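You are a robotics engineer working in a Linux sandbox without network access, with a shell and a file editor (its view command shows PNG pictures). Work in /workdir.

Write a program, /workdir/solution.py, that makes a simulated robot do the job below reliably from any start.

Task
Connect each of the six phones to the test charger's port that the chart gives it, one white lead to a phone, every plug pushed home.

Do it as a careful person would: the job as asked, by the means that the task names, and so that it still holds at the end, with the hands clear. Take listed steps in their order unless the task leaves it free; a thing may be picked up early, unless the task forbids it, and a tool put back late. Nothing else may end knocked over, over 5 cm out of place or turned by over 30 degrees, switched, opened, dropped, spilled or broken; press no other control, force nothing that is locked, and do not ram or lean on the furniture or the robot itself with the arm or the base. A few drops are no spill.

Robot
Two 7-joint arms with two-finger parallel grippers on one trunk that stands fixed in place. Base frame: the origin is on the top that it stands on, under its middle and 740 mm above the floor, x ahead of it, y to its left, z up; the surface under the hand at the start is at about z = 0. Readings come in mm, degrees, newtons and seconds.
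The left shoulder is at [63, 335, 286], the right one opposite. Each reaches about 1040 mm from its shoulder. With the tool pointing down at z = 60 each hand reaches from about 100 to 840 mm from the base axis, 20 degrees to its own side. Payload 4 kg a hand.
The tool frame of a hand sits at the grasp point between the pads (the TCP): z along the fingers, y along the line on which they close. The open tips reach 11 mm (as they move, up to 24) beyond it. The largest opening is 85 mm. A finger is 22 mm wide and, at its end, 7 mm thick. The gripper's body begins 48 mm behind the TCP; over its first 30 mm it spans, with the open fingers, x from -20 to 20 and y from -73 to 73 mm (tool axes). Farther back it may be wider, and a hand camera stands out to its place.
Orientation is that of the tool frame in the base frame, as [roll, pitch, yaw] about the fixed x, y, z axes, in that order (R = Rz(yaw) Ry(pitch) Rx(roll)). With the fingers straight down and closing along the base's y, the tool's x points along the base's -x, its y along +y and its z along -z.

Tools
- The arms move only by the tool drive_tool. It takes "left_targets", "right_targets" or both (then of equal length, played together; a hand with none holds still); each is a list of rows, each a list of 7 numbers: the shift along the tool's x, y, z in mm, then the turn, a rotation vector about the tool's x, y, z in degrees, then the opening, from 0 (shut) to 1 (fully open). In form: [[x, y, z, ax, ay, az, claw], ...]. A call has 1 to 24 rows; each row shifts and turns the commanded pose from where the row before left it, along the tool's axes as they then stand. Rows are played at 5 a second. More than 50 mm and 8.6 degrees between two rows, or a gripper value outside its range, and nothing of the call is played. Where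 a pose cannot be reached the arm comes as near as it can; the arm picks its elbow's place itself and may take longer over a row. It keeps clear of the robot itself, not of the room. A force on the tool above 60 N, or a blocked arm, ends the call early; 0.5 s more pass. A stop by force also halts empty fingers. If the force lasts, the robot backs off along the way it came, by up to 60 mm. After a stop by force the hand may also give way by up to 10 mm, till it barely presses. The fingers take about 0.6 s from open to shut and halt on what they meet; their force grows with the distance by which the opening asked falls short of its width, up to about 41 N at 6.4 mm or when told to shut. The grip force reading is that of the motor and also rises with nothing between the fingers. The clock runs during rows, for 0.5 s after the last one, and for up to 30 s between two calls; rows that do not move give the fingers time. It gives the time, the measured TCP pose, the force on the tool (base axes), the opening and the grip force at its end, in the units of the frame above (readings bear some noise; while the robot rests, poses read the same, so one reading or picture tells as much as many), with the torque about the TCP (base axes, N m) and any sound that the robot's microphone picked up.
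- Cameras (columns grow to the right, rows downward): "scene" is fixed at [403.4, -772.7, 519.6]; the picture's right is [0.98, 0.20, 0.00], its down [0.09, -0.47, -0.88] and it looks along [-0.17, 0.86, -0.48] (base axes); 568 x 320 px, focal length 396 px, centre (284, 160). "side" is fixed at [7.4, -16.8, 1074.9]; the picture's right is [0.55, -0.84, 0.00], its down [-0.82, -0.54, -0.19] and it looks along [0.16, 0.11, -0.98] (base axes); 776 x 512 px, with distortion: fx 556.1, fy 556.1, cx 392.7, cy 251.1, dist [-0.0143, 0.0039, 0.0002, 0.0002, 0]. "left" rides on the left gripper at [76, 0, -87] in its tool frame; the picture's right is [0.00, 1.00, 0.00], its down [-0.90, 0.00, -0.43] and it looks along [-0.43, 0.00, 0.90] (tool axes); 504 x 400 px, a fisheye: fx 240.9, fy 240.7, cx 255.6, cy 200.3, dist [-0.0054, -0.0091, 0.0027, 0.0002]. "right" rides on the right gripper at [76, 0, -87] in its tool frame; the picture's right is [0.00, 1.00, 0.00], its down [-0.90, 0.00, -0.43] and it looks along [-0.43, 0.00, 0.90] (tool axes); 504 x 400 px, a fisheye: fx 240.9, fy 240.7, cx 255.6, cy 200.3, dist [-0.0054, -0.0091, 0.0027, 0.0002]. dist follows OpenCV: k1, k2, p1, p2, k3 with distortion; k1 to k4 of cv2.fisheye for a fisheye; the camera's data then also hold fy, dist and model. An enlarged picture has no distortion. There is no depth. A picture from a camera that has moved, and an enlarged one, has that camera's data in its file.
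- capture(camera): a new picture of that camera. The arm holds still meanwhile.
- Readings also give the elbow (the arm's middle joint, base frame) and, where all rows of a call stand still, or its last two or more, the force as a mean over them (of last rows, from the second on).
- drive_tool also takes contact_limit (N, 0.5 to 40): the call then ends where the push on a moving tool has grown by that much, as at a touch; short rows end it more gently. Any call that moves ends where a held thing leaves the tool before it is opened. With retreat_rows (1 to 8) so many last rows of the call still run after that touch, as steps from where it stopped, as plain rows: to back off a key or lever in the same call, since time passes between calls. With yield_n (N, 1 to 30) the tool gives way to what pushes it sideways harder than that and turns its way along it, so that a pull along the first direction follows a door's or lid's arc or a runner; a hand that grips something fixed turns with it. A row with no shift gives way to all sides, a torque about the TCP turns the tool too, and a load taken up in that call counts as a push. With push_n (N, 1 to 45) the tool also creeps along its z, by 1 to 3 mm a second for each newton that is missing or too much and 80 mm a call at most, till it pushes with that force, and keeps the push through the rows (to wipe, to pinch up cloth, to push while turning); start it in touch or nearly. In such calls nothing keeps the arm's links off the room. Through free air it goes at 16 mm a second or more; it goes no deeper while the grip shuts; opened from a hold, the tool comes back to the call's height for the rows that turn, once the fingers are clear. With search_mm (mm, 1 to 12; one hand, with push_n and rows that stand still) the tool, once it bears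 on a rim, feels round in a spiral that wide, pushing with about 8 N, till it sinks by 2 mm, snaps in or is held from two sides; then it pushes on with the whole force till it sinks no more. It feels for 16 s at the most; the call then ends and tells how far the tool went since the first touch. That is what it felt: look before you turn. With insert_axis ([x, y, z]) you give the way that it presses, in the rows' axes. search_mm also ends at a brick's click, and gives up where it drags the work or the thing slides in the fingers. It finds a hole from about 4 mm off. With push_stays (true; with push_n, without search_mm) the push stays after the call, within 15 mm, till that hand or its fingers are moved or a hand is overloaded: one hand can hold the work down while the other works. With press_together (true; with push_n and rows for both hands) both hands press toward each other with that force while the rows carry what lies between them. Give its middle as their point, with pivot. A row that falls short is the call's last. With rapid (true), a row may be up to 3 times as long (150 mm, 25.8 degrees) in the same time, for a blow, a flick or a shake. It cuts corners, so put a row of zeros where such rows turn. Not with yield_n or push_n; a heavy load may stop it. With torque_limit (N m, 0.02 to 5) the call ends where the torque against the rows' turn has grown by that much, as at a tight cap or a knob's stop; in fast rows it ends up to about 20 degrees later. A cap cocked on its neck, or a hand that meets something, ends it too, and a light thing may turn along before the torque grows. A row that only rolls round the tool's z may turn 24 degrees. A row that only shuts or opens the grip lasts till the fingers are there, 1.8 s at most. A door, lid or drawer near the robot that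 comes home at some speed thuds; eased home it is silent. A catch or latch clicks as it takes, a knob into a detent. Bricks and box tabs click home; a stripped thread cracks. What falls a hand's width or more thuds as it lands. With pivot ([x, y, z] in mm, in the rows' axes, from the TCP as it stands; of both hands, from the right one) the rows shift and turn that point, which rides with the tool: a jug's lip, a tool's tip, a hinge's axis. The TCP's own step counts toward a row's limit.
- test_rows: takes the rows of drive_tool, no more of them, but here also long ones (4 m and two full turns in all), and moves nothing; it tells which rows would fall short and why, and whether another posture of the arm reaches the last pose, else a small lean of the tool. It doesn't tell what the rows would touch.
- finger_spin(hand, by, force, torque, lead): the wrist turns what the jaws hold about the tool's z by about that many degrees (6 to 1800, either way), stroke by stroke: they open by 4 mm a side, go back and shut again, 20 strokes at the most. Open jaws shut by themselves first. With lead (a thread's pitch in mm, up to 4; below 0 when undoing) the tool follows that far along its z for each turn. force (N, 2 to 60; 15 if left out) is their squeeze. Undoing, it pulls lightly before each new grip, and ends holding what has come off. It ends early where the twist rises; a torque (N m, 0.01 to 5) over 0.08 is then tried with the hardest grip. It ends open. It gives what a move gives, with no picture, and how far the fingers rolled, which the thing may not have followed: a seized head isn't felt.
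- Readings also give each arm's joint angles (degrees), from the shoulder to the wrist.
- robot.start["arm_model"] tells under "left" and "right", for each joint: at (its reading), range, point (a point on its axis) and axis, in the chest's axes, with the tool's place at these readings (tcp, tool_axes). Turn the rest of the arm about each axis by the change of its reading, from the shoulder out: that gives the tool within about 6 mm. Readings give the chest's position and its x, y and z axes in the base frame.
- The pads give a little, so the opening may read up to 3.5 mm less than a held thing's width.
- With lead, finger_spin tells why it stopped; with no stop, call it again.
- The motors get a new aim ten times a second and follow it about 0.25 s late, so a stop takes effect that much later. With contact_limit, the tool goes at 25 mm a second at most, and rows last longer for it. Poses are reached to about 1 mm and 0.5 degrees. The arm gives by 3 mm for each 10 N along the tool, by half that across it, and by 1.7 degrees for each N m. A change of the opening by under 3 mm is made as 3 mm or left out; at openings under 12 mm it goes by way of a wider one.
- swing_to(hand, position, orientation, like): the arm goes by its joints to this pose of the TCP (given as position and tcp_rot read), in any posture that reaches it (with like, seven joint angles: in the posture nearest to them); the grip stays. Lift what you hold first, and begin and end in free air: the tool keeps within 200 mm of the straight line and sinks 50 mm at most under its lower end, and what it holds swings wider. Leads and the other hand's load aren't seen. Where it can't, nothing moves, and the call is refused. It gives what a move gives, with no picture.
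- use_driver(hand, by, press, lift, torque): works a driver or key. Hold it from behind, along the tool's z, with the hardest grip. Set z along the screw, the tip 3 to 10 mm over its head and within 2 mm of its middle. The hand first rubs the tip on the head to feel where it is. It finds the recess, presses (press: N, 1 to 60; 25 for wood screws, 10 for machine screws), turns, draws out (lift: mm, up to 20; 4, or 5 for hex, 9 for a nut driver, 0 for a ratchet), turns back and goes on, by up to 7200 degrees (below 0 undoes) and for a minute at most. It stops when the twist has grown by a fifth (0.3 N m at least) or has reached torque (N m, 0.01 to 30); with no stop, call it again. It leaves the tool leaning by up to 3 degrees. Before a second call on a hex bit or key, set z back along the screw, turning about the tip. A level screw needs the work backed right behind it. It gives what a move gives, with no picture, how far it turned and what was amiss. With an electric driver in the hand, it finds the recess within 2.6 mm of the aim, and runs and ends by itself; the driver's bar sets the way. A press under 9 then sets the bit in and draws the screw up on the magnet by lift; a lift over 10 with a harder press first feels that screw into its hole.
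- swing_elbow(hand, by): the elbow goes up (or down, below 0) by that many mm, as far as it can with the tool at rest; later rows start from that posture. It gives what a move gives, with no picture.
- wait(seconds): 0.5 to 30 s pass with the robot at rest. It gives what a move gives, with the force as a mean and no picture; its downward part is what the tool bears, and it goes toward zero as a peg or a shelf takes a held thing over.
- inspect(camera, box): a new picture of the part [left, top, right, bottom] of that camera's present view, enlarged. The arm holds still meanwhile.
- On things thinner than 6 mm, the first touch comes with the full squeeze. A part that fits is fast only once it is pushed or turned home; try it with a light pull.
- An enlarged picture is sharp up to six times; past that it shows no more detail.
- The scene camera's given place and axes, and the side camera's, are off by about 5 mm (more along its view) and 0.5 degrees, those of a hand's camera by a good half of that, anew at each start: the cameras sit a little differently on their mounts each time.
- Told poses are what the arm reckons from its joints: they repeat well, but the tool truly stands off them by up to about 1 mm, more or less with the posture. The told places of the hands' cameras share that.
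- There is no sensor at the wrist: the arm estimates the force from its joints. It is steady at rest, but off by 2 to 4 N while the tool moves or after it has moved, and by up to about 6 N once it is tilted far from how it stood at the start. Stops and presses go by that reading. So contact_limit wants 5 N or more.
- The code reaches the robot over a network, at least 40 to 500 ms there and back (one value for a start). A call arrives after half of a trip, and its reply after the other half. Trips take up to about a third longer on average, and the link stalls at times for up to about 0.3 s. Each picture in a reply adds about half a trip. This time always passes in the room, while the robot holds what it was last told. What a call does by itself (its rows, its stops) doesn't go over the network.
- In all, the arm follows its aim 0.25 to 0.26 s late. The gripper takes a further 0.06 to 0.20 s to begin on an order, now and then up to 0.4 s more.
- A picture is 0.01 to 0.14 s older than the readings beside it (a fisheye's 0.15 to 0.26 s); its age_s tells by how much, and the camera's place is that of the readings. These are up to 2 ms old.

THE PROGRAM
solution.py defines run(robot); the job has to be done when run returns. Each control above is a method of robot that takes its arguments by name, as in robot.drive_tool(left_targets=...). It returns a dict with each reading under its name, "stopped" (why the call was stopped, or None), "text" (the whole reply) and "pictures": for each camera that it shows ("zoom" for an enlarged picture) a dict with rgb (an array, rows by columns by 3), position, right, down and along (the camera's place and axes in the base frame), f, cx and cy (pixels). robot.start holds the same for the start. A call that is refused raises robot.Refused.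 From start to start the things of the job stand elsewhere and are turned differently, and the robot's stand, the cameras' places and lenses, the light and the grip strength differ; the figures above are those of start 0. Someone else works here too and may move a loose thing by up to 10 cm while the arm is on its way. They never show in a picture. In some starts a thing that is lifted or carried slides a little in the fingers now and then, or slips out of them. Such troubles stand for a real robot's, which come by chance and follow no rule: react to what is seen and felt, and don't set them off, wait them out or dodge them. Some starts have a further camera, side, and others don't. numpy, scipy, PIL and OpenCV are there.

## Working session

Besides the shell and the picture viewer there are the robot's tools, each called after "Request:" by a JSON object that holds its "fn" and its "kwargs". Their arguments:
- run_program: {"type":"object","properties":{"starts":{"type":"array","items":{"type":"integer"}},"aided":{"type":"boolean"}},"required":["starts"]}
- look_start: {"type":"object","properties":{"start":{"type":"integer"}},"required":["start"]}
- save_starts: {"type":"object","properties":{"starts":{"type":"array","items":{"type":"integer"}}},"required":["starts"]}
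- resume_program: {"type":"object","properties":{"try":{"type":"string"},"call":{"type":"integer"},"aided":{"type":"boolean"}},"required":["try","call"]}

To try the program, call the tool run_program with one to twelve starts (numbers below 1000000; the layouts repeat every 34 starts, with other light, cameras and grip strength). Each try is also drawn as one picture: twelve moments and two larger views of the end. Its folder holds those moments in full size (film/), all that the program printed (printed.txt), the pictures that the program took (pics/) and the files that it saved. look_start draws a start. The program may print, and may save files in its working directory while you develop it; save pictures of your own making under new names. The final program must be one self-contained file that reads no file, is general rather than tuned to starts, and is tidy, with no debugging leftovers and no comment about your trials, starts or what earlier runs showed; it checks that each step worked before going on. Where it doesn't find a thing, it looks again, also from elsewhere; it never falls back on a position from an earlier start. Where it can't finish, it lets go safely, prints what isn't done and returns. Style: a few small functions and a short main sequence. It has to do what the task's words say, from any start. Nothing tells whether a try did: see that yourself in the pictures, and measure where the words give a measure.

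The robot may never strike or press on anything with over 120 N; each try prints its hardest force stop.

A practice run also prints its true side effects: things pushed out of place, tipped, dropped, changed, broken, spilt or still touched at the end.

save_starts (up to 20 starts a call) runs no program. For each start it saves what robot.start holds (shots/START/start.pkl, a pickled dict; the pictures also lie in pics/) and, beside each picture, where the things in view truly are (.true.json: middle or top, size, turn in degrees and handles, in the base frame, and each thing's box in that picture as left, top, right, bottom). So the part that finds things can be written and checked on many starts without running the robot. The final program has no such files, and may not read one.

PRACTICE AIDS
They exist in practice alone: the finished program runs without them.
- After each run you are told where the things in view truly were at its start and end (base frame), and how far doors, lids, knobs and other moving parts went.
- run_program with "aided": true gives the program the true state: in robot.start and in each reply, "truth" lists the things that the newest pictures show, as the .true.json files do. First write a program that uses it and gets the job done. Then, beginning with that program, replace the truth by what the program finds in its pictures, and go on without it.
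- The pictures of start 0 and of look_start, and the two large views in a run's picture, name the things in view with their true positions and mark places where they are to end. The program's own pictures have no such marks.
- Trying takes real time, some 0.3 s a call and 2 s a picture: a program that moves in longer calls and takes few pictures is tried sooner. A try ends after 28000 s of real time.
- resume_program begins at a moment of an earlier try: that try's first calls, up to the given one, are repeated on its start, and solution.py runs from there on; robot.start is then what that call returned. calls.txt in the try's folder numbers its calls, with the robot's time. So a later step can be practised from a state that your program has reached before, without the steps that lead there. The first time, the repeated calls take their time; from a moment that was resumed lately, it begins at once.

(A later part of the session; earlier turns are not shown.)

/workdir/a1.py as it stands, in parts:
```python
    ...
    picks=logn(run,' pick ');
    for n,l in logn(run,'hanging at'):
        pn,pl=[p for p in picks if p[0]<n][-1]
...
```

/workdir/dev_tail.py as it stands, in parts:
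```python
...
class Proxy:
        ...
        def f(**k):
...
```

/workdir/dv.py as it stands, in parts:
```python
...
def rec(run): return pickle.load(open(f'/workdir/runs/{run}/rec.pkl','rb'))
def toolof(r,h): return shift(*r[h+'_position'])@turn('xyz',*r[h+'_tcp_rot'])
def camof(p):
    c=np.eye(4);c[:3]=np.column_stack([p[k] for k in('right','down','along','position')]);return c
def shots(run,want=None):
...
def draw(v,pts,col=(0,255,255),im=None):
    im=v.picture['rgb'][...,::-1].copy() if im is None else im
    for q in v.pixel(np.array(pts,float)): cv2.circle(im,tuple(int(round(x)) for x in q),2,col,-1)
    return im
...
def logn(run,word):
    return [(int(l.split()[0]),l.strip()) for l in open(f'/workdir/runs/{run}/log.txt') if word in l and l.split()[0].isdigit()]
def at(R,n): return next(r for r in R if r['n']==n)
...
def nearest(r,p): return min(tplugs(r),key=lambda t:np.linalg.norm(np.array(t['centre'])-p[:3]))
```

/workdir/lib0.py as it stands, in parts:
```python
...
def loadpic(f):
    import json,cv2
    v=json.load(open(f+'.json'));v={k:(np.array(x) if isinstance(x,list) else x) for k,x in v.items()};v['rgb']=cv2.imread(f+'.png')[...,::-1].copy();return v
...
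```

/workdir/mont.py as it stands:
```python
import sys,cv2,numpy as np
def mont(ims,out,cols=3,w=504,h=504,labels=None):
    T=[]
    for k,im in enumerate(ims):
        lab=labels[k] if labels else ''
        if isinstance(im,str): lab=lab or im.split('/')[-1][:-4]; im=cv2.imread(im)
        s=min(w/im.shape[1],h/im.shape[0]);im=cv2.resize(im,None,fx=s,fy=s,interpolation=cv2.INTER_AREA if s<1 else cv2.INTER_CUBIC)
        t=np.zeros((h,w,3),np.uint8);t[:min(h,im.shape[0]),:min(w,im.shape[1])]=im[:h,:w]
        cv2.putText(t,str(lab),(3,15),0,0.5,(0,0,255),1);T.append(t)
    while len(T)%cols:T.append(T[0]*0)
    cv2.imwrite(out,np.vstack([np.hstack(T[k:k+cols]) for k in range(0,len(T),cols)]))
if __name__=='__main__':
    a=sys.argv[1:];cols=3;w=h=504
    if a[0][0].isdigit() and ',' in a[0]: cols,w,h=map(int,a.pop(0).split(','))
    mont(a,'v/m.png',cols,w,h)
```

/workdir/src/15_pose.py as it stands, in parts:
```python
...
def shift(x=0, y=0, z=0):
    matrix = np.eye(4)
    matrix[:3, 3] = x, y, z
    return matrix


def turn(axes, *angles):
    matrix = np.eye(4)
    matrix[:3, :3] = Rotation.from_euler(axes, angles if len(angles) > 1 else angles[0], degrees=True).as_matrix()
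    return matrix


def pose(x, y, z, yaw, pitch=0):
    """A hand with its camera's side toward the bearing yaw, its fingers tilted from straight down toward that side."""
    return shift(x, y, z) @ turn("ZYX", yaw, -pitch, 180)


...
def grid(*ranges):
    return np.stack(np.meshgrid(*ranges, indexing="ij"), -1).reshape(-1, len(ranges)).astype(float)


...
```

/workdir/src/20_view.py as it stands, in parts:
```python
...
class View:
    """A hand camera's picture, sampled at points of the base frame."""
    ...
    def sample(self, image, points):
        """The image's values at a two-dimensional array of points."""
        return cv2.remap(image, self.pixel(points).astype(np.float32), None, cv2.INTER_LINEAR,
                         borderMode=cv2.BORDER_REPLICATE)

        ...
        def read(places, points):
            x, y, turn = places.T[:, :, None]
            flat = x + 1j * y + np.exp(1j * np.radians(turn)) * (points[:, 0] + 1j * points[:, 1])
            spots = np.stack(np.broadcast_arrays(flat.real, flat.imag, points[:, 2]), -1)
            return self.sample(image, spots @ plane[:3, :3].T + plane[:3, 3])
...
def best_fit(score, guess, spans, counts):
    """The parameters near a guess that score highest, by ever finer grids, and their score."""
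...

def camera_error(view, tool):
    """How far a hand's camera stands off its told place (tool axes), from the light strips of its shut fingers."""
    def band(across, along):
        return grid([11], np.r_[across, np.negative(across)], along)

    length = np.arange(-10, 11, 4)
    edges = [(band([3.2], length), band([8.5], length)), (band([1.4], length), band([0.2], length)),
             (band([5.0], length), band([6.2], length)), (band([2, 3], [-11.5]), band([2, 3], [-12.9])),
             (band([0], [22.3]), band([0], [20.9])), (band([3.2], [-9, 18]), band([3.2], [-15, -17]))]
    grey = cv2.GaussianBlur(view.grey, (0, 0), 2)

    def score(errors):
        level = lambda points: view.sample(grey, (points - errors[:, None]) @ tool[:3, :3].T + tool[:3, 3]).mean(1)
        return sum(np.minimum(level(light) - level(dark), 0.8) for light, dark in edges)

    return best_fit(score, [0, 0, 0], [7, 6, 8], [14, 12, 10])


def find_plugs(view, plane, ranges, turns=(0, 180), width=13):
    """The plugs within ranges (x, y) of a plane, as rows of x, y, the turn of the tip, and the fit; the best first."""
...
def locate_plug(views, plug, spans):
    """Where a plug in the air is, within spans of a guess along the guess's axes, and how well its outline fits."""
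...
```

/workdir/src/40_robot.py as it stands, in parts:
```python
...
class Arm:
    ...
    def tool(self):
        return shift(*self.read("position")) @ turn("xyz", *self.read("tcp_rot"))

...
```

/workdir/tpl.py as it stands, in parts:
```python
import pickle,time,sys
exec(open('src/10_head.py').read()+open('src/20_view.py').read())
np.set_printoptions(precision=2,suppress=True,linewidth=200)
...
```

View /workdir/v/m.png

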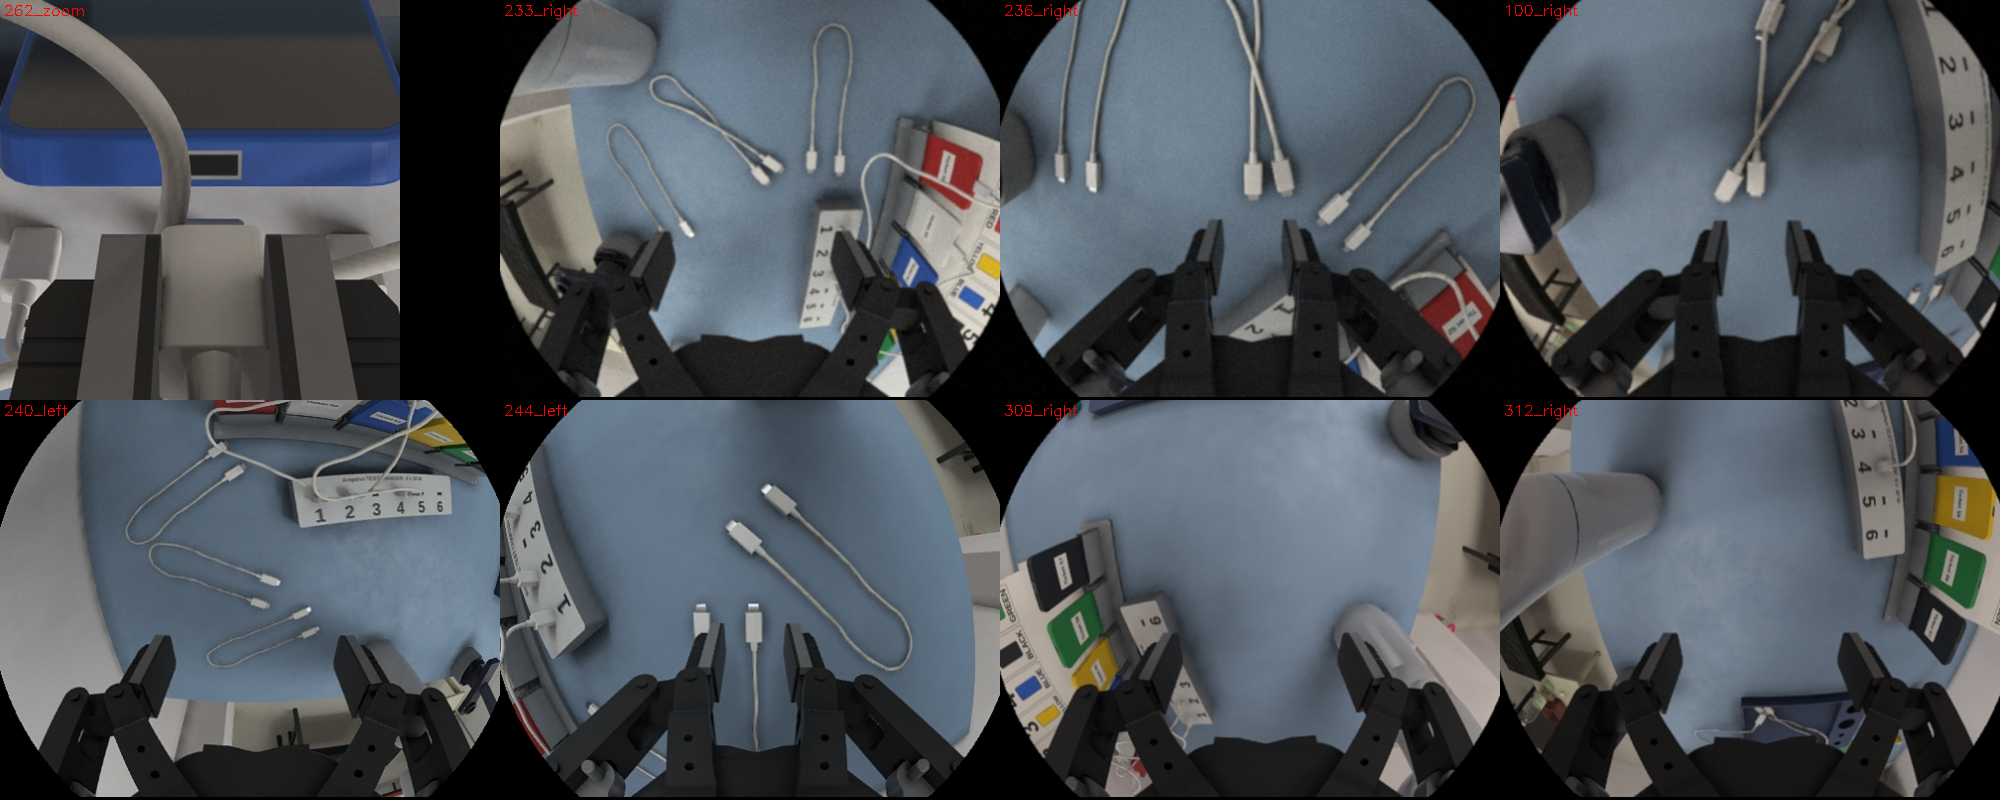

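```bash
cd /workdir && cat > a2.py <<'E'
exec(open('dv.py').read())
import re
for run in sys.argv[1:]:
    R=rec(run);L=open(f'runs/{run}/log.txt').read().split('\n')
    for i,l in enumerate(L):
        if ' socket [' not in l or 'touch' not in L[i+1]: continue
        n=int(l.split()[0]);f=lambda s:np.array(re.findall(r'\[(.*?)\]',s)[0].split(),float)
        s=f(l);t=f(L[i+1]);P=[]
        for m in L[i+2:i+8]:
            if 'pushed' in m: P.append(m)
            elif 'heard' not in m: break
        e=f(P[-1]);r=at(R,n+2)
        Ts=[toolof(at(R,n+k),'left') for k in (1,2)]
        print(run[-2:],n,'P' if s[2]>100 else 'C','held',l.split('held')[1],'touch',t,'end',e,P[-1].split()[3],'snap' if 'True' in P[-1] else 'FAIL','F',np.array(r['left_contact_force']))
E
python3 a2.py 019_start{0,2,3,4,5,6,7,8,9,10,11} | sort -k3,3 -s | cut -c1-130
```

```text
t0 63 C held  0.26 -0.26 0.89 touch [ 0.72 -0.11 -6.8 ] end [ 0.48 -0.8  -0.6 ] 26 snap F [-0.6  0.3  1.4]
t0 123 C held  1.52 -1.30 0.82 touch [-0.05 -0.41 -6.2 ] end [ 0.05 -0.71 -1.8 ] 20 snap F [ 0.3 -2.   1. ]
t0 181 C held  0.10 1.30 0.79 touch [-0.17 -1.04 -4.8 ] end [ 0.02 -0.74 -1.  ] 20 snap F [ 0.2 -1.9  3.2]
t2 63 C held  1.82 -0.15 1.11 touch [ 0.36 -0.79 -5.4 ] end [ 0.45 -0.89 -2.  ] 14 snap F [-0.6  0.   0.7]
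t2 120 C held  1.35 -0.89 1.04 touch [-0.09 -0.36 -5.3 ] end [-0.06 -0.46 -0.52] 14 snap F [-0.7 -0.3 -0.6]
t2 181 C held  1.62 -1.56 1.03 touch [ 0.34 -0.19 -6.4 ] end [ 0.37 -0.49 -3.5 ] 14 snap F [ 1.7 -2.3  0.6]
t3 63 C held  1.02 -0.11 1.12 touch [ 0.15  0.16 -5.  ] end [-0.21  0.4  -0.4 ] 20 snap F [-0.1  0.   0.4]
t3 123 C held  2.08 -0.56 1.10 touch [ 0.8   0.68 -5.9 ] end [ 0.17 -0.04 -0.02] 26 snap F [-0.8 -0.6  1. ]
t3 184 C held  0.43 -0.63 1.01 touch [ 0.63  0.7  -3.9 ] end [0.48 0.17 0.5 ] 14 snap F [-1.4 -0.7 -0.1]
t4 61 C held  1.92 0.00 1.05 touch [-0.47 -0.   -5.1 ] end [-0.27 -0.01 -2.6 ] 14 snap F [ 2.6 -0.5 -0.6]
t4 121 C held  2.97 0.44 1.02 touch [-0.18 -0.46 -6.  ] end [-0.15 -0.46 -2.1 ] 20 snap F [1.  0.4 1.8]
t4 180 C held  0.36 1.22 0.89 touch [-0.36 -0.48 -4.5 ] end [-0.54 -0.37  1.01] 26 snap F [1.8 1.6 0.5]
t4 245 C held  1.87 -0.63 0.76 touch [-1.06 -0.31 -8.1 ] end [-4.2  -0.16 -6.6 ] 32 FAIL F [ 2.  -0.2 -1. ]
t5 60 C held  2.87 -0.37 1.16 touch [-0.46  0.32 -5.6 ] end [-0.51  0.02 -1.12] 14 snap F [-0.2 -0.2 -3. ]
t5 118 C held  -0.39 -1.11 0.32 touch [-0.24  0.48 -6.1 ] end [-0.48  0.1  -6.  ] 32 FAIL F [-0.2  0.6  0. ]
t6 62 C held  1.74 -0.78 0.95 touch [-0.21 -0.83 -4.8 ] end [-0.2  -0.61 -0.23] 14 snap F [-0.3  2.3 -0.8]
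t6 120 C held  0.52 -0.26 0.95 touch [ 0.29 -0.35 -4.2 ] end [ 0.04 -0.79 -0.  ] 14 snap F [-0.7  1.  -0.2]
t6 177 C held  -1.25 1.19 0.79 touch [-0.08 -0.52 -3.3 ] end [-0.46 -0.69  1.7 ] 20 snap F [0.  1.  0.1]
t6 237 C held  -0.77 1.81 0.82 touch [-0.16 -0.42 -3.7 ] end [-0.24 -0.76  1.6 ] 20 snap F [-2.4 -0.7  1.1]
t6 297 C held  0.02 1.56 0.89 touch [ 0.45 -0.44 -5.1 ] end [-0.06 -0.74  0.59] 20 snap F [-1.1  2.  -0.9]
t6 359 C held  0.53 1.33 0.90 touch [-1.3  -1.06 -5.6 ] end [-1.21 -0.25 -0.47] 20 snap F [-1.4  0.4 -1.3]
t7 64 C held  -1.10 0.22 1.12 touch [ 0.06  0.29 -4.3 ] end [0.09 0.09 1.1 ] 20 snap F [-2.6  1.2  0. ]
t7 123 C held  0.34 2.52 1.26 touch [-0.06 -0.38 -4.5 ] end [-0.6  -0.43  1.32] 26 snap F [-0.8  0.6  1.4]
t8 62 C held  0.79 -0.26 1.11 touch [ 0.18  0.23 -4.1 ] end [0.16 0.23 0.3 ] 14 snap F [ 0.4  1.7 -1. ]
t8 120 C held  -3.04 -1.56 0.47 touch [ 0.38  0.22 -6.2 ] end [-0.18 -0.35 -5.5 ] 32 FAIL F [-1.   0.5  1.7]
t9 62 C held  1.61 -1.04 1.11 touch [ 0.18  0.5  -7.3 ] end [ 0.2 -0.4 -3. ] 20 snap F [ 1.  -0.6  0.3]
10 63 C held  -0.64 0.78 1.07 touch [-0.08 -0.1  -2.9 ] end [-0.13 -0.29  1.29] 20 snap F [-0.3  0.2  0.6]
11 63 C held  -2.76 0.07 1.03 touch [-0.42  0.24 -3.9 ] end [-0.32  0.34 -0.2 ] 20 snap F [ 1.4 -1.2  2.2]
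11 124 C held  -2.82 2.74 0.69 touch [-1.24  0.39 -3.7 ] end [-1.18  0.19  1.7 ] 20 snap F [2.1 0.1 1.4]
t0 44 P held  0.52 0.26 1.32 touch [ 1.    1.13 -6.4 ] end [ 2.4  -0.17 -0.11] 26 snap F [ 0.2 -0.3  2.1]
t0 105 P held  0.90 -0.11 1.18 touch [ 0.51 -0.23 -6.1 ] end [ 1.7  -0.33 -0.9 ] 20 snap F [-0.3 -1.7  1.5]
t0 164 P held  0.56 -0.04 1.30 touch [ 0.73 -0.18 -4.8 ] end [ 1.5   0.02 -1.5 ] 14 snap F [0.6 0.  6.3]
t2 45 P held  0.61 0.93 1.36 touch [-0.02 -0.3  -5.4 ] end [ 1.6  -0.4  -0.32] 20 snap F [ 0.1 -0.9  0.6]
t2 103 P held  0.36 0.11 1.31 touch [ 0.52 -0.24 -4.4 ] end [ 1.03 -0.14 -1.  ] 14 snap F [-0.5 -1.1  0. ]
t2 163 P held  0.96 -1.93 1.37 touch [ 0.36  0.21 -6.2 ] end [ 1.9   0.51 -2.2 ] 20 snap F [ 0.1 -0.7  0.5]
t3 45 P held  0.28 1.33 1.38 touch [-0.38 -0.31 -5.3 ] end [ 0.86 -0.73  0.68] 20 snap F [-1.1 -1.3  0.7]
t3 106 P held  1.36 5.66 1.23 touch [-0.04 -0.05 -7.3 ] end [ 0.21  0.06 -0.8 ] 14 snap F [-0.4 -1.1  0. ]
t3 166 P held  0.02 0.59 1.41 touch [ 0.35 -0.64 -5.2 ] end [ 1.6  -0.36  0.28] 20 snap F [-0.4 -1.  -1.2]
t4 43 P held  0.70 -0.19 1.38 touch [ 0.42  0.03 -6.6 ] end [ 0.81  0.33 -1.7 ] 20 snap F [1.7 1.2 0. ]
t4 103 P held  0.41 1.52 1.22 touch [-0.21  0.03 -5.9 ] end [ 1.9  -0.17 -0.75] 20 snap F [1.9 0.  1.5]
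t4 162 P held  -0.22 -0.11 1.37 touch [ 0.94  0.8  -6.1 ] end [ 2.6   0.4  -1.39] 20 snap F [ 1.1  0.  -0.2]
t4 227 P held  -0.99 0.74 1.25 touch [ 0.82  0.14 -4.6 ] end [1.2  0.14 1.07] 20 snap F [ 2.4  1.  -0.4]
t5 43 P held  -0.24 1.04 1.35 touch [-0.16  0.19 -4.3 ] end [0.83 0.49 0.48] 14 snap F [ 0.1  0.8 -1.6]
t5 100 P held  1.07 3.04 1.30 touch [ 0.87 -0.24 -6.2 ] end [ 1.6  -0.04 -0.86] 20 snap F [-1.4  0.1 -0.8]
t6 44 P held  0.40 1.04 1.39 touch [ 0.37  0.04 -5.  ] end [ 0.47 -0.06  0.4 ] 20 snap F [-0.2  0.1  0.3]
t6 103 P held  1.30 3.00 1.41 touch [ 0.64  0.14 -4.5 ] end [ 1.05 -0.06 -0.52] 14 snap F [-0.4  0.5 -0.1]
t6 160 P held  0.39 0.11 1.37 touch [ 0.2   0.44 -4.3 ] end [ 0.4  -0.06  0.3 ] 14 snap F [-0.8  1.9  4.3]
t6 218 P held  -0.26 -0.22 1.25 touch [ 0.29  0.26 -6.3 ] end [ 2.7  -0.27  1.31] 26 snap F [ 1.5  1.6 -0.3]
t6 280 P held  0.99 1.33 1.40 touch [ 0.5  -0.36 -5.2 ] end [ 0.92  0.14 -0.6 ] 14 snap F [ 0.   2.3 -1.4]
t6 340 P held  0.49 -0.19 1.38 touch [ 0.23  1.01 -6.2 ] end [2.4  0.48 1.31] 26 snap F [-0.7  1.3 -2.1]
t7 45 P held  0.64 5.51 1.33 touch [ 0.04 -0.29 -4.6 ] end [ 0.56 -0.29  1.8 ] 26 snap F [-2.9  0.3  0.3]
t7 106 P held  -0.84 1.30 1.24 touch [-0.19  0.21 -2.7 ] end [-0.06 -0.09  2.9 ] 14 snap F [-2.   1.3  1.5]
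t7 165 P held  -0.41 3.41 1.40 touch [ 0.17  0.92 -3.4 ] end [ 1.18  0.82 -3.3 ] 32 FAIL F [-1.8  0.4  2.4]
t8 44 P held  1.49 2.74 1.09 touch [ 0.32 -0.43 -5.7 ] end [2.4  0.26 0.93] 20 snap F [-0.2  1.1  0.7]
t8 102 P held  1.44 2.18 1.24 touch [ 0.2  -0.34 -4.4 ] end [1.32 0.36 1.29] 20 snap F [0.1 1.5 1.4]
t9 44 P held  0.94 5.36 1.36 touch [-0.59 -0.19 -4.8 ] end [-0.13 -0.29  1.2 ] 20 snap F [ 1.5  0.5 -1.7]
10 45 P held  0.42 -0.11 1.36 touch [ 0.18  0.42 -6.2 ] end [ 1.47  0.62 -1.5 ] 20 snap F [-0.2 -0.6  0. ]
11 45 P held  -0.37 -0.07 1.37 touch [ 0.78  0.22 -5.8 ] end [ 1.27  0.02 -0.1 ] 20 snap F [-1.3  0.6  0.2]
11 105 P held  0.87 2.48 1.30 touch [-0.09  0.76 -6.5 ] end [ 1.08  0.06 -0.33] 26 snap F [-0.4 -0.4  2.2]
```

```bash
cd /workdir && cat fake.py fake_eyes.py allfake.sh
```

```text
"""kinematic rehearsal of the real program: python3 fake.py layouts..."""
import sys,glob,pickle,time,traceback
exec(''.join(open(f).read() for f in sorted(glob.glob('/workdir/src/*.py'))))
import warnings;warnings.simplefilter('ignore')
np.set_printoptions(precision=0,suppress=True,linewidth=200)
D=pickle.load(open('/workdir/v/lay.pkl','rb'));V='-v' in sys.argv
def note(*a): pass
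snap=overview=note
O={LEFT:RIGHT,RIGHT:LEFT}
def who(): return '/'.join(f.name for f in traceback.extract_stack() if f.name not in('<module>','run','connect','call','drive','swing','who','swing_to','drive_tool','check','main','attempt','go'))
class Fake:
    class Refused(Exception): pass
    def __init__(s,i):
        s.i=i;s.start=pickle.load(open(f'/workdir/shots/{i}/start.pkl','rb'));s.ph,s.ch,P=D[i];s.plugs=[np.array(p) for p in P]
        s.q={h:np.array(s.start[h+'_joint angles']) for h in O};s.T={h:shift(*s.start[h+'_position'])@turn('xyz',*s.start[h+'_tcp_rot']) for h in O};s.op={h:85 for h in O};s.t=0;s.worst=[]
        s.boxes=furniture(s.ph,[(shift(*s.ch[:2],35)@turn('Z',s.ch[2])@shift(y=p))[:3,3] for p in PORTS]);s.fetches=0
    def rep(s,**k):
        r=dict(stopped=None,text='heard: snap',clock=s.t)
        for h in O: r.update({h+'_position':s.T[h][:3,3],h+'_tcp_rot':Rotation.from_matrix(s.T[h][:3,:3]).as_euler('xyz',degrees=True),h+'_joint angles':s.q[h],h+'_opening':s.op[h],h+'_contact_force':[0,0,0]})
        return {**r,**k}
    def check(s,h,Q,kind,extra=''):
        m,r=balls(h,np.array(Q));g=np.linalg.norm(np.maximum(np.maximum(s.boxes[:,0]-m[:,:,None],m[:,:,None]-s.boxes[:,1]),0),axis=3)-r[:,None]
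        o=obstacle(O[h],s.q[O[h]]);a=(np.linalg.norm(m[:,:,None]-o[:,:3],axis=3)-o[:,3]).min(2)-r
        if kind=='rows': a=a[:,:-8];g=g[:,:-3]
        k=np.unravel_index(g.argmin(),g.shape);bad=g.min()<(15 if kind=='swing' else 3) or a.min()<10 or extra
        if bad or V and kind=='swing': print(f'  {s.i} {who()} {h[0]} {kind} room {g.min():.0f} (box{k[2]} ball{k[1]} at{k[0]}) arm {a.min():.0f} {extra}',s.T[h][:3,3],Q[-1])
    def swing_to(s,hand,position,orientation,like):
        q=np.array(like);Q=s.q[hand]+(q-s.q[hand])*np.linspace(0,1,21)[:,None];pp=chain(hand,Q)[2]
        dev=np.linalg.norm(pp-np.linspace(pp[0],pp[-1],21),axis=1).max();sink=min(pp[0,2],pp[-1,2])-pp[:,2].min()
        s.t+=abs(q-s.q[hand]).max()/20+.8;s.T[hand]=shift(*position)@turn('xyz',*orientation)
        s.check(hand,Q[1:],'swing',f'dev {dev:.0f} sink {sink:.0f}' if dev>195 or sink>48 else '');s.q[hand]=q;return s.rep()
    def drive_tool(s,**k):
        for h in O:
            rows=k.get(h+'_targets')
            if not rows: continue
            Q=[];ok=True
            for r in rows:
                M=shift(*r[:3]);M[:3,:3]=Rotation.from_rotvec(r[3:6],degrees=True).as_matrix();s.T[h]=s.T[h]@M
                q,g=follow(h,s.q[h][None],s.T[h]);s.q[h]=q[0];Q.append(q[0]);ok&=g[0]
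                was=s.op[h];s.op[h]=r[6]*85 or (8 if h==RIGHT and abs(s.T[h][2,2])<.1 else 13)
                if s.T[h][2,3]<48 and abs(s.T[h][2,2])>.5:
                    p=s.T[h][:2,3]
                    if was>20 and r[6]==0:
                        for _ in range(2):
                            if s.plugs: s.plugs.pop(int(np.argmin([np.linalg.norm(o[:2]-p) for o in s.plugs])))
                    elif was<20 and r[6]>0: s.plugs+=[np.array([p[0],p[1]-14,90,1])]*2;s.fetches+=1
            s.t+=len(rows)*.2+.5
            if 'push_n' in k: s.T[h][2,3]-=2
            s.check(h,Q,'rows','' if ok else 'LIMIT')
        return s.rep()
    def capture(s,camera,box=None):
        T=s.T[camera];return dict(stopped=None,pictures={n:dict(rgb=np.zeros((4,4,3),np.uint8),position=(T@[76,0,-87,1])[:3],right=T[:3,1],down=T[:3,:3]@[-.9,0,-.43],along=T[:3,:3]@[-.43,0,.9]) for n in(camera,'zoom')})
    inspect=capture
    def wait(s,seconds): s.t+=seconds;return s.rep()
exec(open('/workdir/fake_eyes.py').read())
for i in [int(a) for a in sys.argv[1:] if a.isdigit()]:
    F=Fake(i);t=time.time();n=len(F.plugs)
    try: run(F)
    except Trouble as e: print('  ',i,'TROUBLE',e,[f.name for f in traceback.extract_tb(e.__traceback__)][2:],[p[:3] for p in F.plugs])
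    if V or '-t' in sys.argv: print(i,F.ph,F.ch,n,'T',round(F.t),'cpu',round(time.time()-t),'fetches',F.fetches)
camera_error=lambda v,t:(np.zeros(3),5)
find_phones=lambda v:(F.ph,2,None)
find_chart=lambda v,p:(1,None)
find_charger=lambda v,g,*a:(F.ch,2)
pair_up=lambda a,b:[1,0,3,2,5,4]
find_socket=lambda v,s,span:(s,1)
def find_plugs(view,plane,ranges,turns=None,width=13):
    if turns: return [np.array([0,0,0,1.])]
    if not F.plugs: F.plugs=[np.array([235,-60,90,1])]*2
    return [p for p in F.plugs if all(lo<x<hi for x,(lo,hi) in zip(p,ranges))]
locate_plug=lambda v,p,s:(p,1)
find_held=lambda v,t,d,w:(shift(z=d),1)
save_state=lambda *a:0
cd /workdir; export OMP_NUM_THREADS=1 OPENBLAS_NUM_THREADS=1
timeout 3000 python3 fake.py $(seq 0 16) $1 > v/f1.txt 2>&1 & timeout 3000 python3 fake.py $(seq 17 33) $1 > v/f2.txt 2>&1; wait
cat v/f1.txt v/f2.txt > v/f.txt
```

```bash
cd /workdir && cat > a3.py <<'E'
exec(open('dv.py').read())
C=[]
for run in ['019_start%d'%s for s in (0,2,3,4,5,6,7,8,9,10,11)]:
    R=rec(run)
    for n,l in logn(run,'hanging at'):
        V=shots(run,lambda r:n-4<=r['n']<=n)
        spot=(V[-1].T['right']@shift(-10,0,55)@[14,0,15,1])[:3]
        bs=[nearest(at(R,k),spot) for k in (n-3,n,n+1)];ok=np.linalg.norm(bs[1]['centre']-spot)<40
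        C.append((run,n,V,spot,bs if ok else None))
pickle.dump(C,open('v/catch.pkl','wb'))
for run,n,V,spot,bs in C:
    g=pose(*spot+[0,5,0],0);p,f=locate_plug(V,g,(18,35,15))
    t=time.time();fits=[locate_plug(V,p@turn('Z',a),(5,10,5)) for a in range(-80,100,20)];k=np.argmax([f[1] for f in fits])
    print(run[-2:],n,'%.2f %.2f'%(f,fits[k][1]),'twist',-(-80+20*k),*(['true',(bs[1]['yaw']%180)-90,'creep',np.subtract(bs[1]['centre'],bs[0]['centre']),np.subtract(bs[2]['centre'],bs[1]['centre']),'err',(p[:3,3]-bs[1]['centre']).round(),(fits[k][0][:3,3]-bs[1]['centre']).round()] if bs else []),round(time.time()-t,1))
E
python3 a3.py
```

```text
t0 39 0.59 0.59 twist -20 true -18.0 creep [0. 0. 0.] [0. 0. 0.] err [-1.  3. -2.] [-0.  2. -1.] 0.5
t0 100 0.58 0.68 twist 40 0.5
t0 159 0.71 0.70 twist 0 true -17.0 creep [0. 0. 0.] [0. 0. 0.] err [ 0.  2. -1.] [-0.  2. -1.] 0.4
t0 219 0.63 0.62 twist 0 true -5.0 creep [0. 0. 0.] [0. 0. 0.] err [-1.  3. -2.] [-1.  1. -1.] 0.5
t2 40 0.62 0.66 twist -20 true -31.0 creep [0. 0. 0.] [0. 0. 0.] err [ 1.  4. -3.] [ 1.  2. -1.] 0.4
t2 98 0.58 0.67 twist 20 0.5
t2 158 0.59 0.62 twist -20 true -22.0 creep [0. 0. 0.] [0. 0. 0.] err [ 0.  7. -4.] [ 1.  2. -1.] 0.4
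t3 40 0.62 0.68 twist 20 true 16.0 creep [0. 0. 0.] [0. 0. 0.] err [ 1.  2. -2.] [ 1.  2. -1.] 0.4
t3 101 0.69 0.68 twist 0 true 8.0 creep [0. 0. 0.] [0. 0. 0.] err [ 1.  2. -1.] [ 1.  2. -1.] 0.4
t3 161 0.75 0.74 twist 0 0.4
t4 38 0.71 0.71 twist 0 true -1.0 creep [0. 0. 0.] [0. 0. 0.] err [-1.  3. -2.] [-1.  4. -3.] 0.4
t4 98 0.71 0.71 twist 0 true -3.0 creep [0. 0. 0.] [0. 0. 0.] err [-0.  4. -2.] [-0.  4. -2.] 0.4
t4 157 0.66 0.68 twist 20 0.4
t4 222 0.69 0.68 twist 0 true -17.0 creep [0. 0. 0.] [0. 0. 0.] err [-0.  3. -2.] [-0.  3. -2.] 0.4
t5 38 0.63 0.63 twist 0 true 1.0 creep [0. 0. 0.] [0. 0. 0.] err [ 0.  3. -2.] [ 0.  3. -2.] 0.4
t5 95 0.56 0.68 twist 40 0.4
t6 39 0.60 0.65 twist -20 true -27.0 creep [0. 0. 0.] [0. 0. 0.] err [-1.  7. -5.] [-1.  4. -2.] 0.4
t6 98 0.65 0.64 twist 0 true -14.0 creep [0. 0. 0.] [0. 0. 0.] err [ 0.  3. -2.] [ 0.  2. -2.] 0.4
t6 155 0.62 0.75 twist 20 0.4
t6 213 0.67 0.72 twist -20 true -30.0 creep [0. 0. 0.] [0. 0. 0.] err [ 0.  3. -2.] [ 0.  2. -2.] 0.4
t6 275 0.69 0.74 twist -20 true -31.0 creep [0. 0. 0.] [0. 0. 0.] err [ 0.  3. -2.] [ 0.  3. -2.] 0.4
t6 335 0.73 0.78 twist -20 true -34.0 creep [0. 0. 0.] [0. 0. 0.] err [-0.  3. -2.] [-0.  1. -1.] 0.4
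t7 40 0.70 0.70 twist 0 true -2.0 creep [0. 0. 0.] [0. 0. 0.] err [-0.  8. -6.] [-0.  8. -6.] 0.4
t7 101 0.63 0.63 twist -20 true -21.0 creep [0. 0. 0.] [0. 0. 0.] err [-1. 11. -7.] [-1.  9. -6.] 0.5
t7 160 0.61 0.71 twist 20 0.5
t8 39 0.67 0.67 twist 0 true -3.0 creep [0. 0. 0.] [0. 0. 0.] err [-0.  2. -2.] [-0.  2. -2.] 0.5
t8 97 0.57 0.71 twist 40 0.4
t9 39 0.60 0.62 twist -20 true -27.0 creep [0. 0. 0.] [0. 0. 0.] err [-1.  5. -4.] [-0.  3. -2.] 0.5
10 40 0.68 0.68 twist 0 true -11.0 creep [0. 0. 0.] [0. 0. 0.] err [-0.  1. -1.] [-0.  1. -1.] 0.4
10 100 0.43 0.49 twist 60 0.4
11 40 0.61 0.65 twist -20 true -22.0 creep [0. 0. 0.] [0. 0. 0.] err [-4.  1. -3.] [-3.  0. -3.] 0.4
11 100 0.70 0.69 twist 0 true 7.0 creep [0. 0. 0.] [0. 0. 0.] err [-3.  3. -4.] [-3.  3. -4.] 0.4
```

```bash
cd /workdir && for s in 0 1 2 3 4 5 6 7 8 9 10 11; do echo "$s $(grep calibrate runs/019_start$s/log.txt | cut -c20- | tr '\n' ' ')"; done; python3 - <<'E'
exec(open('dv.py').read())
ims=[]
for s in (7,11,6,8):
    V=shots('019_start%d'%s,lambda r:r['n']<11 and r['name']=='inspect')
    v=V[1];T=v.T['right']
    im=draw(v,grid([11],[-5.6,-0.8,0.8,5.6],[-12.2,21.6])@T[:3,:3].T+T[:3,3]);ims.append(im)
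mont(ims,'v/m.png',4,480,480)
E
```

```text
0  left [0.98 -0.39 2.9] 4.07  right [0.39 0.06 -0.21] 4.74 
1  left [-0.17 -2.1 -0.56] 4.60  right [-5.0 0.07 8.8] 4.42 
2  left [-2.1 -2.5 6.9] 4.33  right [-2.6 0.30 0.89] 4.61 
3  left [-2.3 0.76 3.9] 4.54  right [-2.0 -3.4 1.36] 4.67 
4  left [2.5 0.31 0.92] 4.56  right [3.6 -1.5 -1.9] 4.64 
5  left [-1.02 -1.26 3.1] 4.08  right [-1.6 0.35 -3.8] 4.65 
6  left [-1.02 -3.5 3.8] 4.03  right [0.28 2.6 4.1] 4.72 
7  left [1.39 0.67 -4.7] 4.14  right [-3.5 -1.43 2.4] 4.33 
8  left [-0.61 -1.8 3.2] 4.37  right [0.46 0.85 5.3] 4.61 
9  left [3.1 -0.22 -1.6] 4.34  right [-1.5 -1.5 0.03] 4.60 
10  left [-1.6 -1.8 -1.21] 4.09  right [2.0 -1.48 -0.83] 4.50 
11  left [-1.07 -3.5 -3.6] 4.45  right [1.39 -1.50 0.65] 4.54 
```

View /workdir/v/m.png

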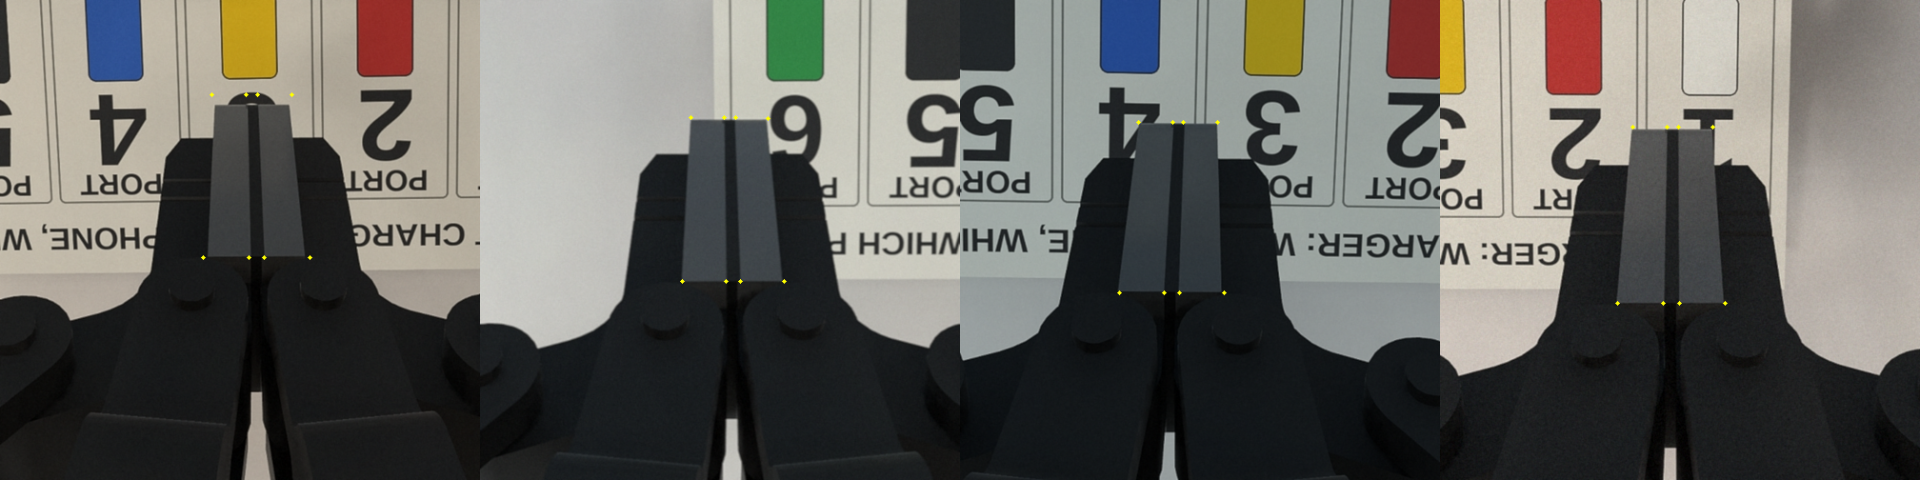

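```bash
cd /workdir && python3 - <<'E'
import re
s=open('src/20_view.py').read()
a=s.index('def camera_error');b=s.index('def find_plugs')
s=s[:a]+'''def camera_error(view, tool):
    """How far a hand's camera stands off its told place (tool axes), from the light strips of its shut fingers."""
    grey, length = cv2.GaussianBlur(view.grey, (0, 0), 2), np.arange(-10, 11, 4)

    def score(errors):
        def level(across, along):
            points = grid([11], [across, -across], along) - errors[:, None]
            return view.sample(grey, points @ tool[:3, :3].T + tool[:3, 3]).mean(1)

        edges = [level(light, length) - level(dark, length) for light, dark in ((3.2, 8.5), (1.4, 0.2), (5.0, 6.2))]
        edges += [level(2.5, [-11.5]) - level(2.5, [-12.9]), level(3.2, [-9, 18]) - level(3.2, [-15, -17])]
        ends = [np.minimum(abs(level(across, [22.3]) - level(across, [20.9])), 0.4)
                - abs(level(across, [20.9]) - level(across, [16])) for across in (0, 2.5, 4)]
        return np.minimum(edges, 0.8).sum(0) + np.sum(ends, 0)

    return best_fit(score, [0, 0, 0], [7, 6, 8], [14, 12, 10])


'''+s[b:]
open('src/20_view.py','w').write(s)
exec(open('dv.py').read())
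ims=[]
for s in range(12):
    V=shots('019_start%d'%s,lambda r:r['n']<11 and r['name']=='inspect');o=[]
    for v in V:
        T=v.T[v.cam];p=loadpic(v.file[:-4]);o.append(camera_error(View(p,camof(p)),T))
        im=draw(v,grid([11],[-5.6,-0.8,0.8,5.6],[-12.2,21.6])@T[:3,:3].T+T[:3,3]);ims.append(im[60:360,170:340])
    print(s,*[f'{e.round(1)} {f:.2f}' for e,f in o])
mont(ims,'v/m.png',12,160,290)
E
```

```text
0 [ 0.9 -2.7  4.5] 4.35 [ 1.9  0.2 -1.4] 5.03
1 [ 0.6  0.9 -0.2] 4.75 [-4.2 -0.2  8.4] 4.51
2 [-2.3 -3.9  5.2] 4.31 [-0.6  0.6 -1.3] 4.85
3 [-0.5 -2.1  3.1] 4.83 [ 0.7 -3.5 -1.2] 4.99
4 [3.7 2.4 2. ] 4.82 [ 5.3 -1.6 -3.8] 4.89
5 [-3.1  0.6  4.9] 4.49 [ 0.6  0.5 -6.7] 4.48
6 [-2.7 -4.   3.5] 4.10 [2.1 2.6 2.1] 4.76
7 [ 2.8 -0.4 -3.8] 4.11 [ 3.3 -2.2 -5. ] 4.69
8 [0.7 1.1 2.2] 4.35 [1.8 0.9 4.1] 4.91
9 [ 2.8  0.7 -3.7] 4.30 [ 0.4 -1.9 -1.8] 4.83
10 [-1.3 -0.4  0. ] 4.11 [ 4.1 -1.5 -3.1] 4.78
11 [-1.  -0.6 -5.1] 4.63 [ 3.7 -1.8 -1.7] 4.83
```

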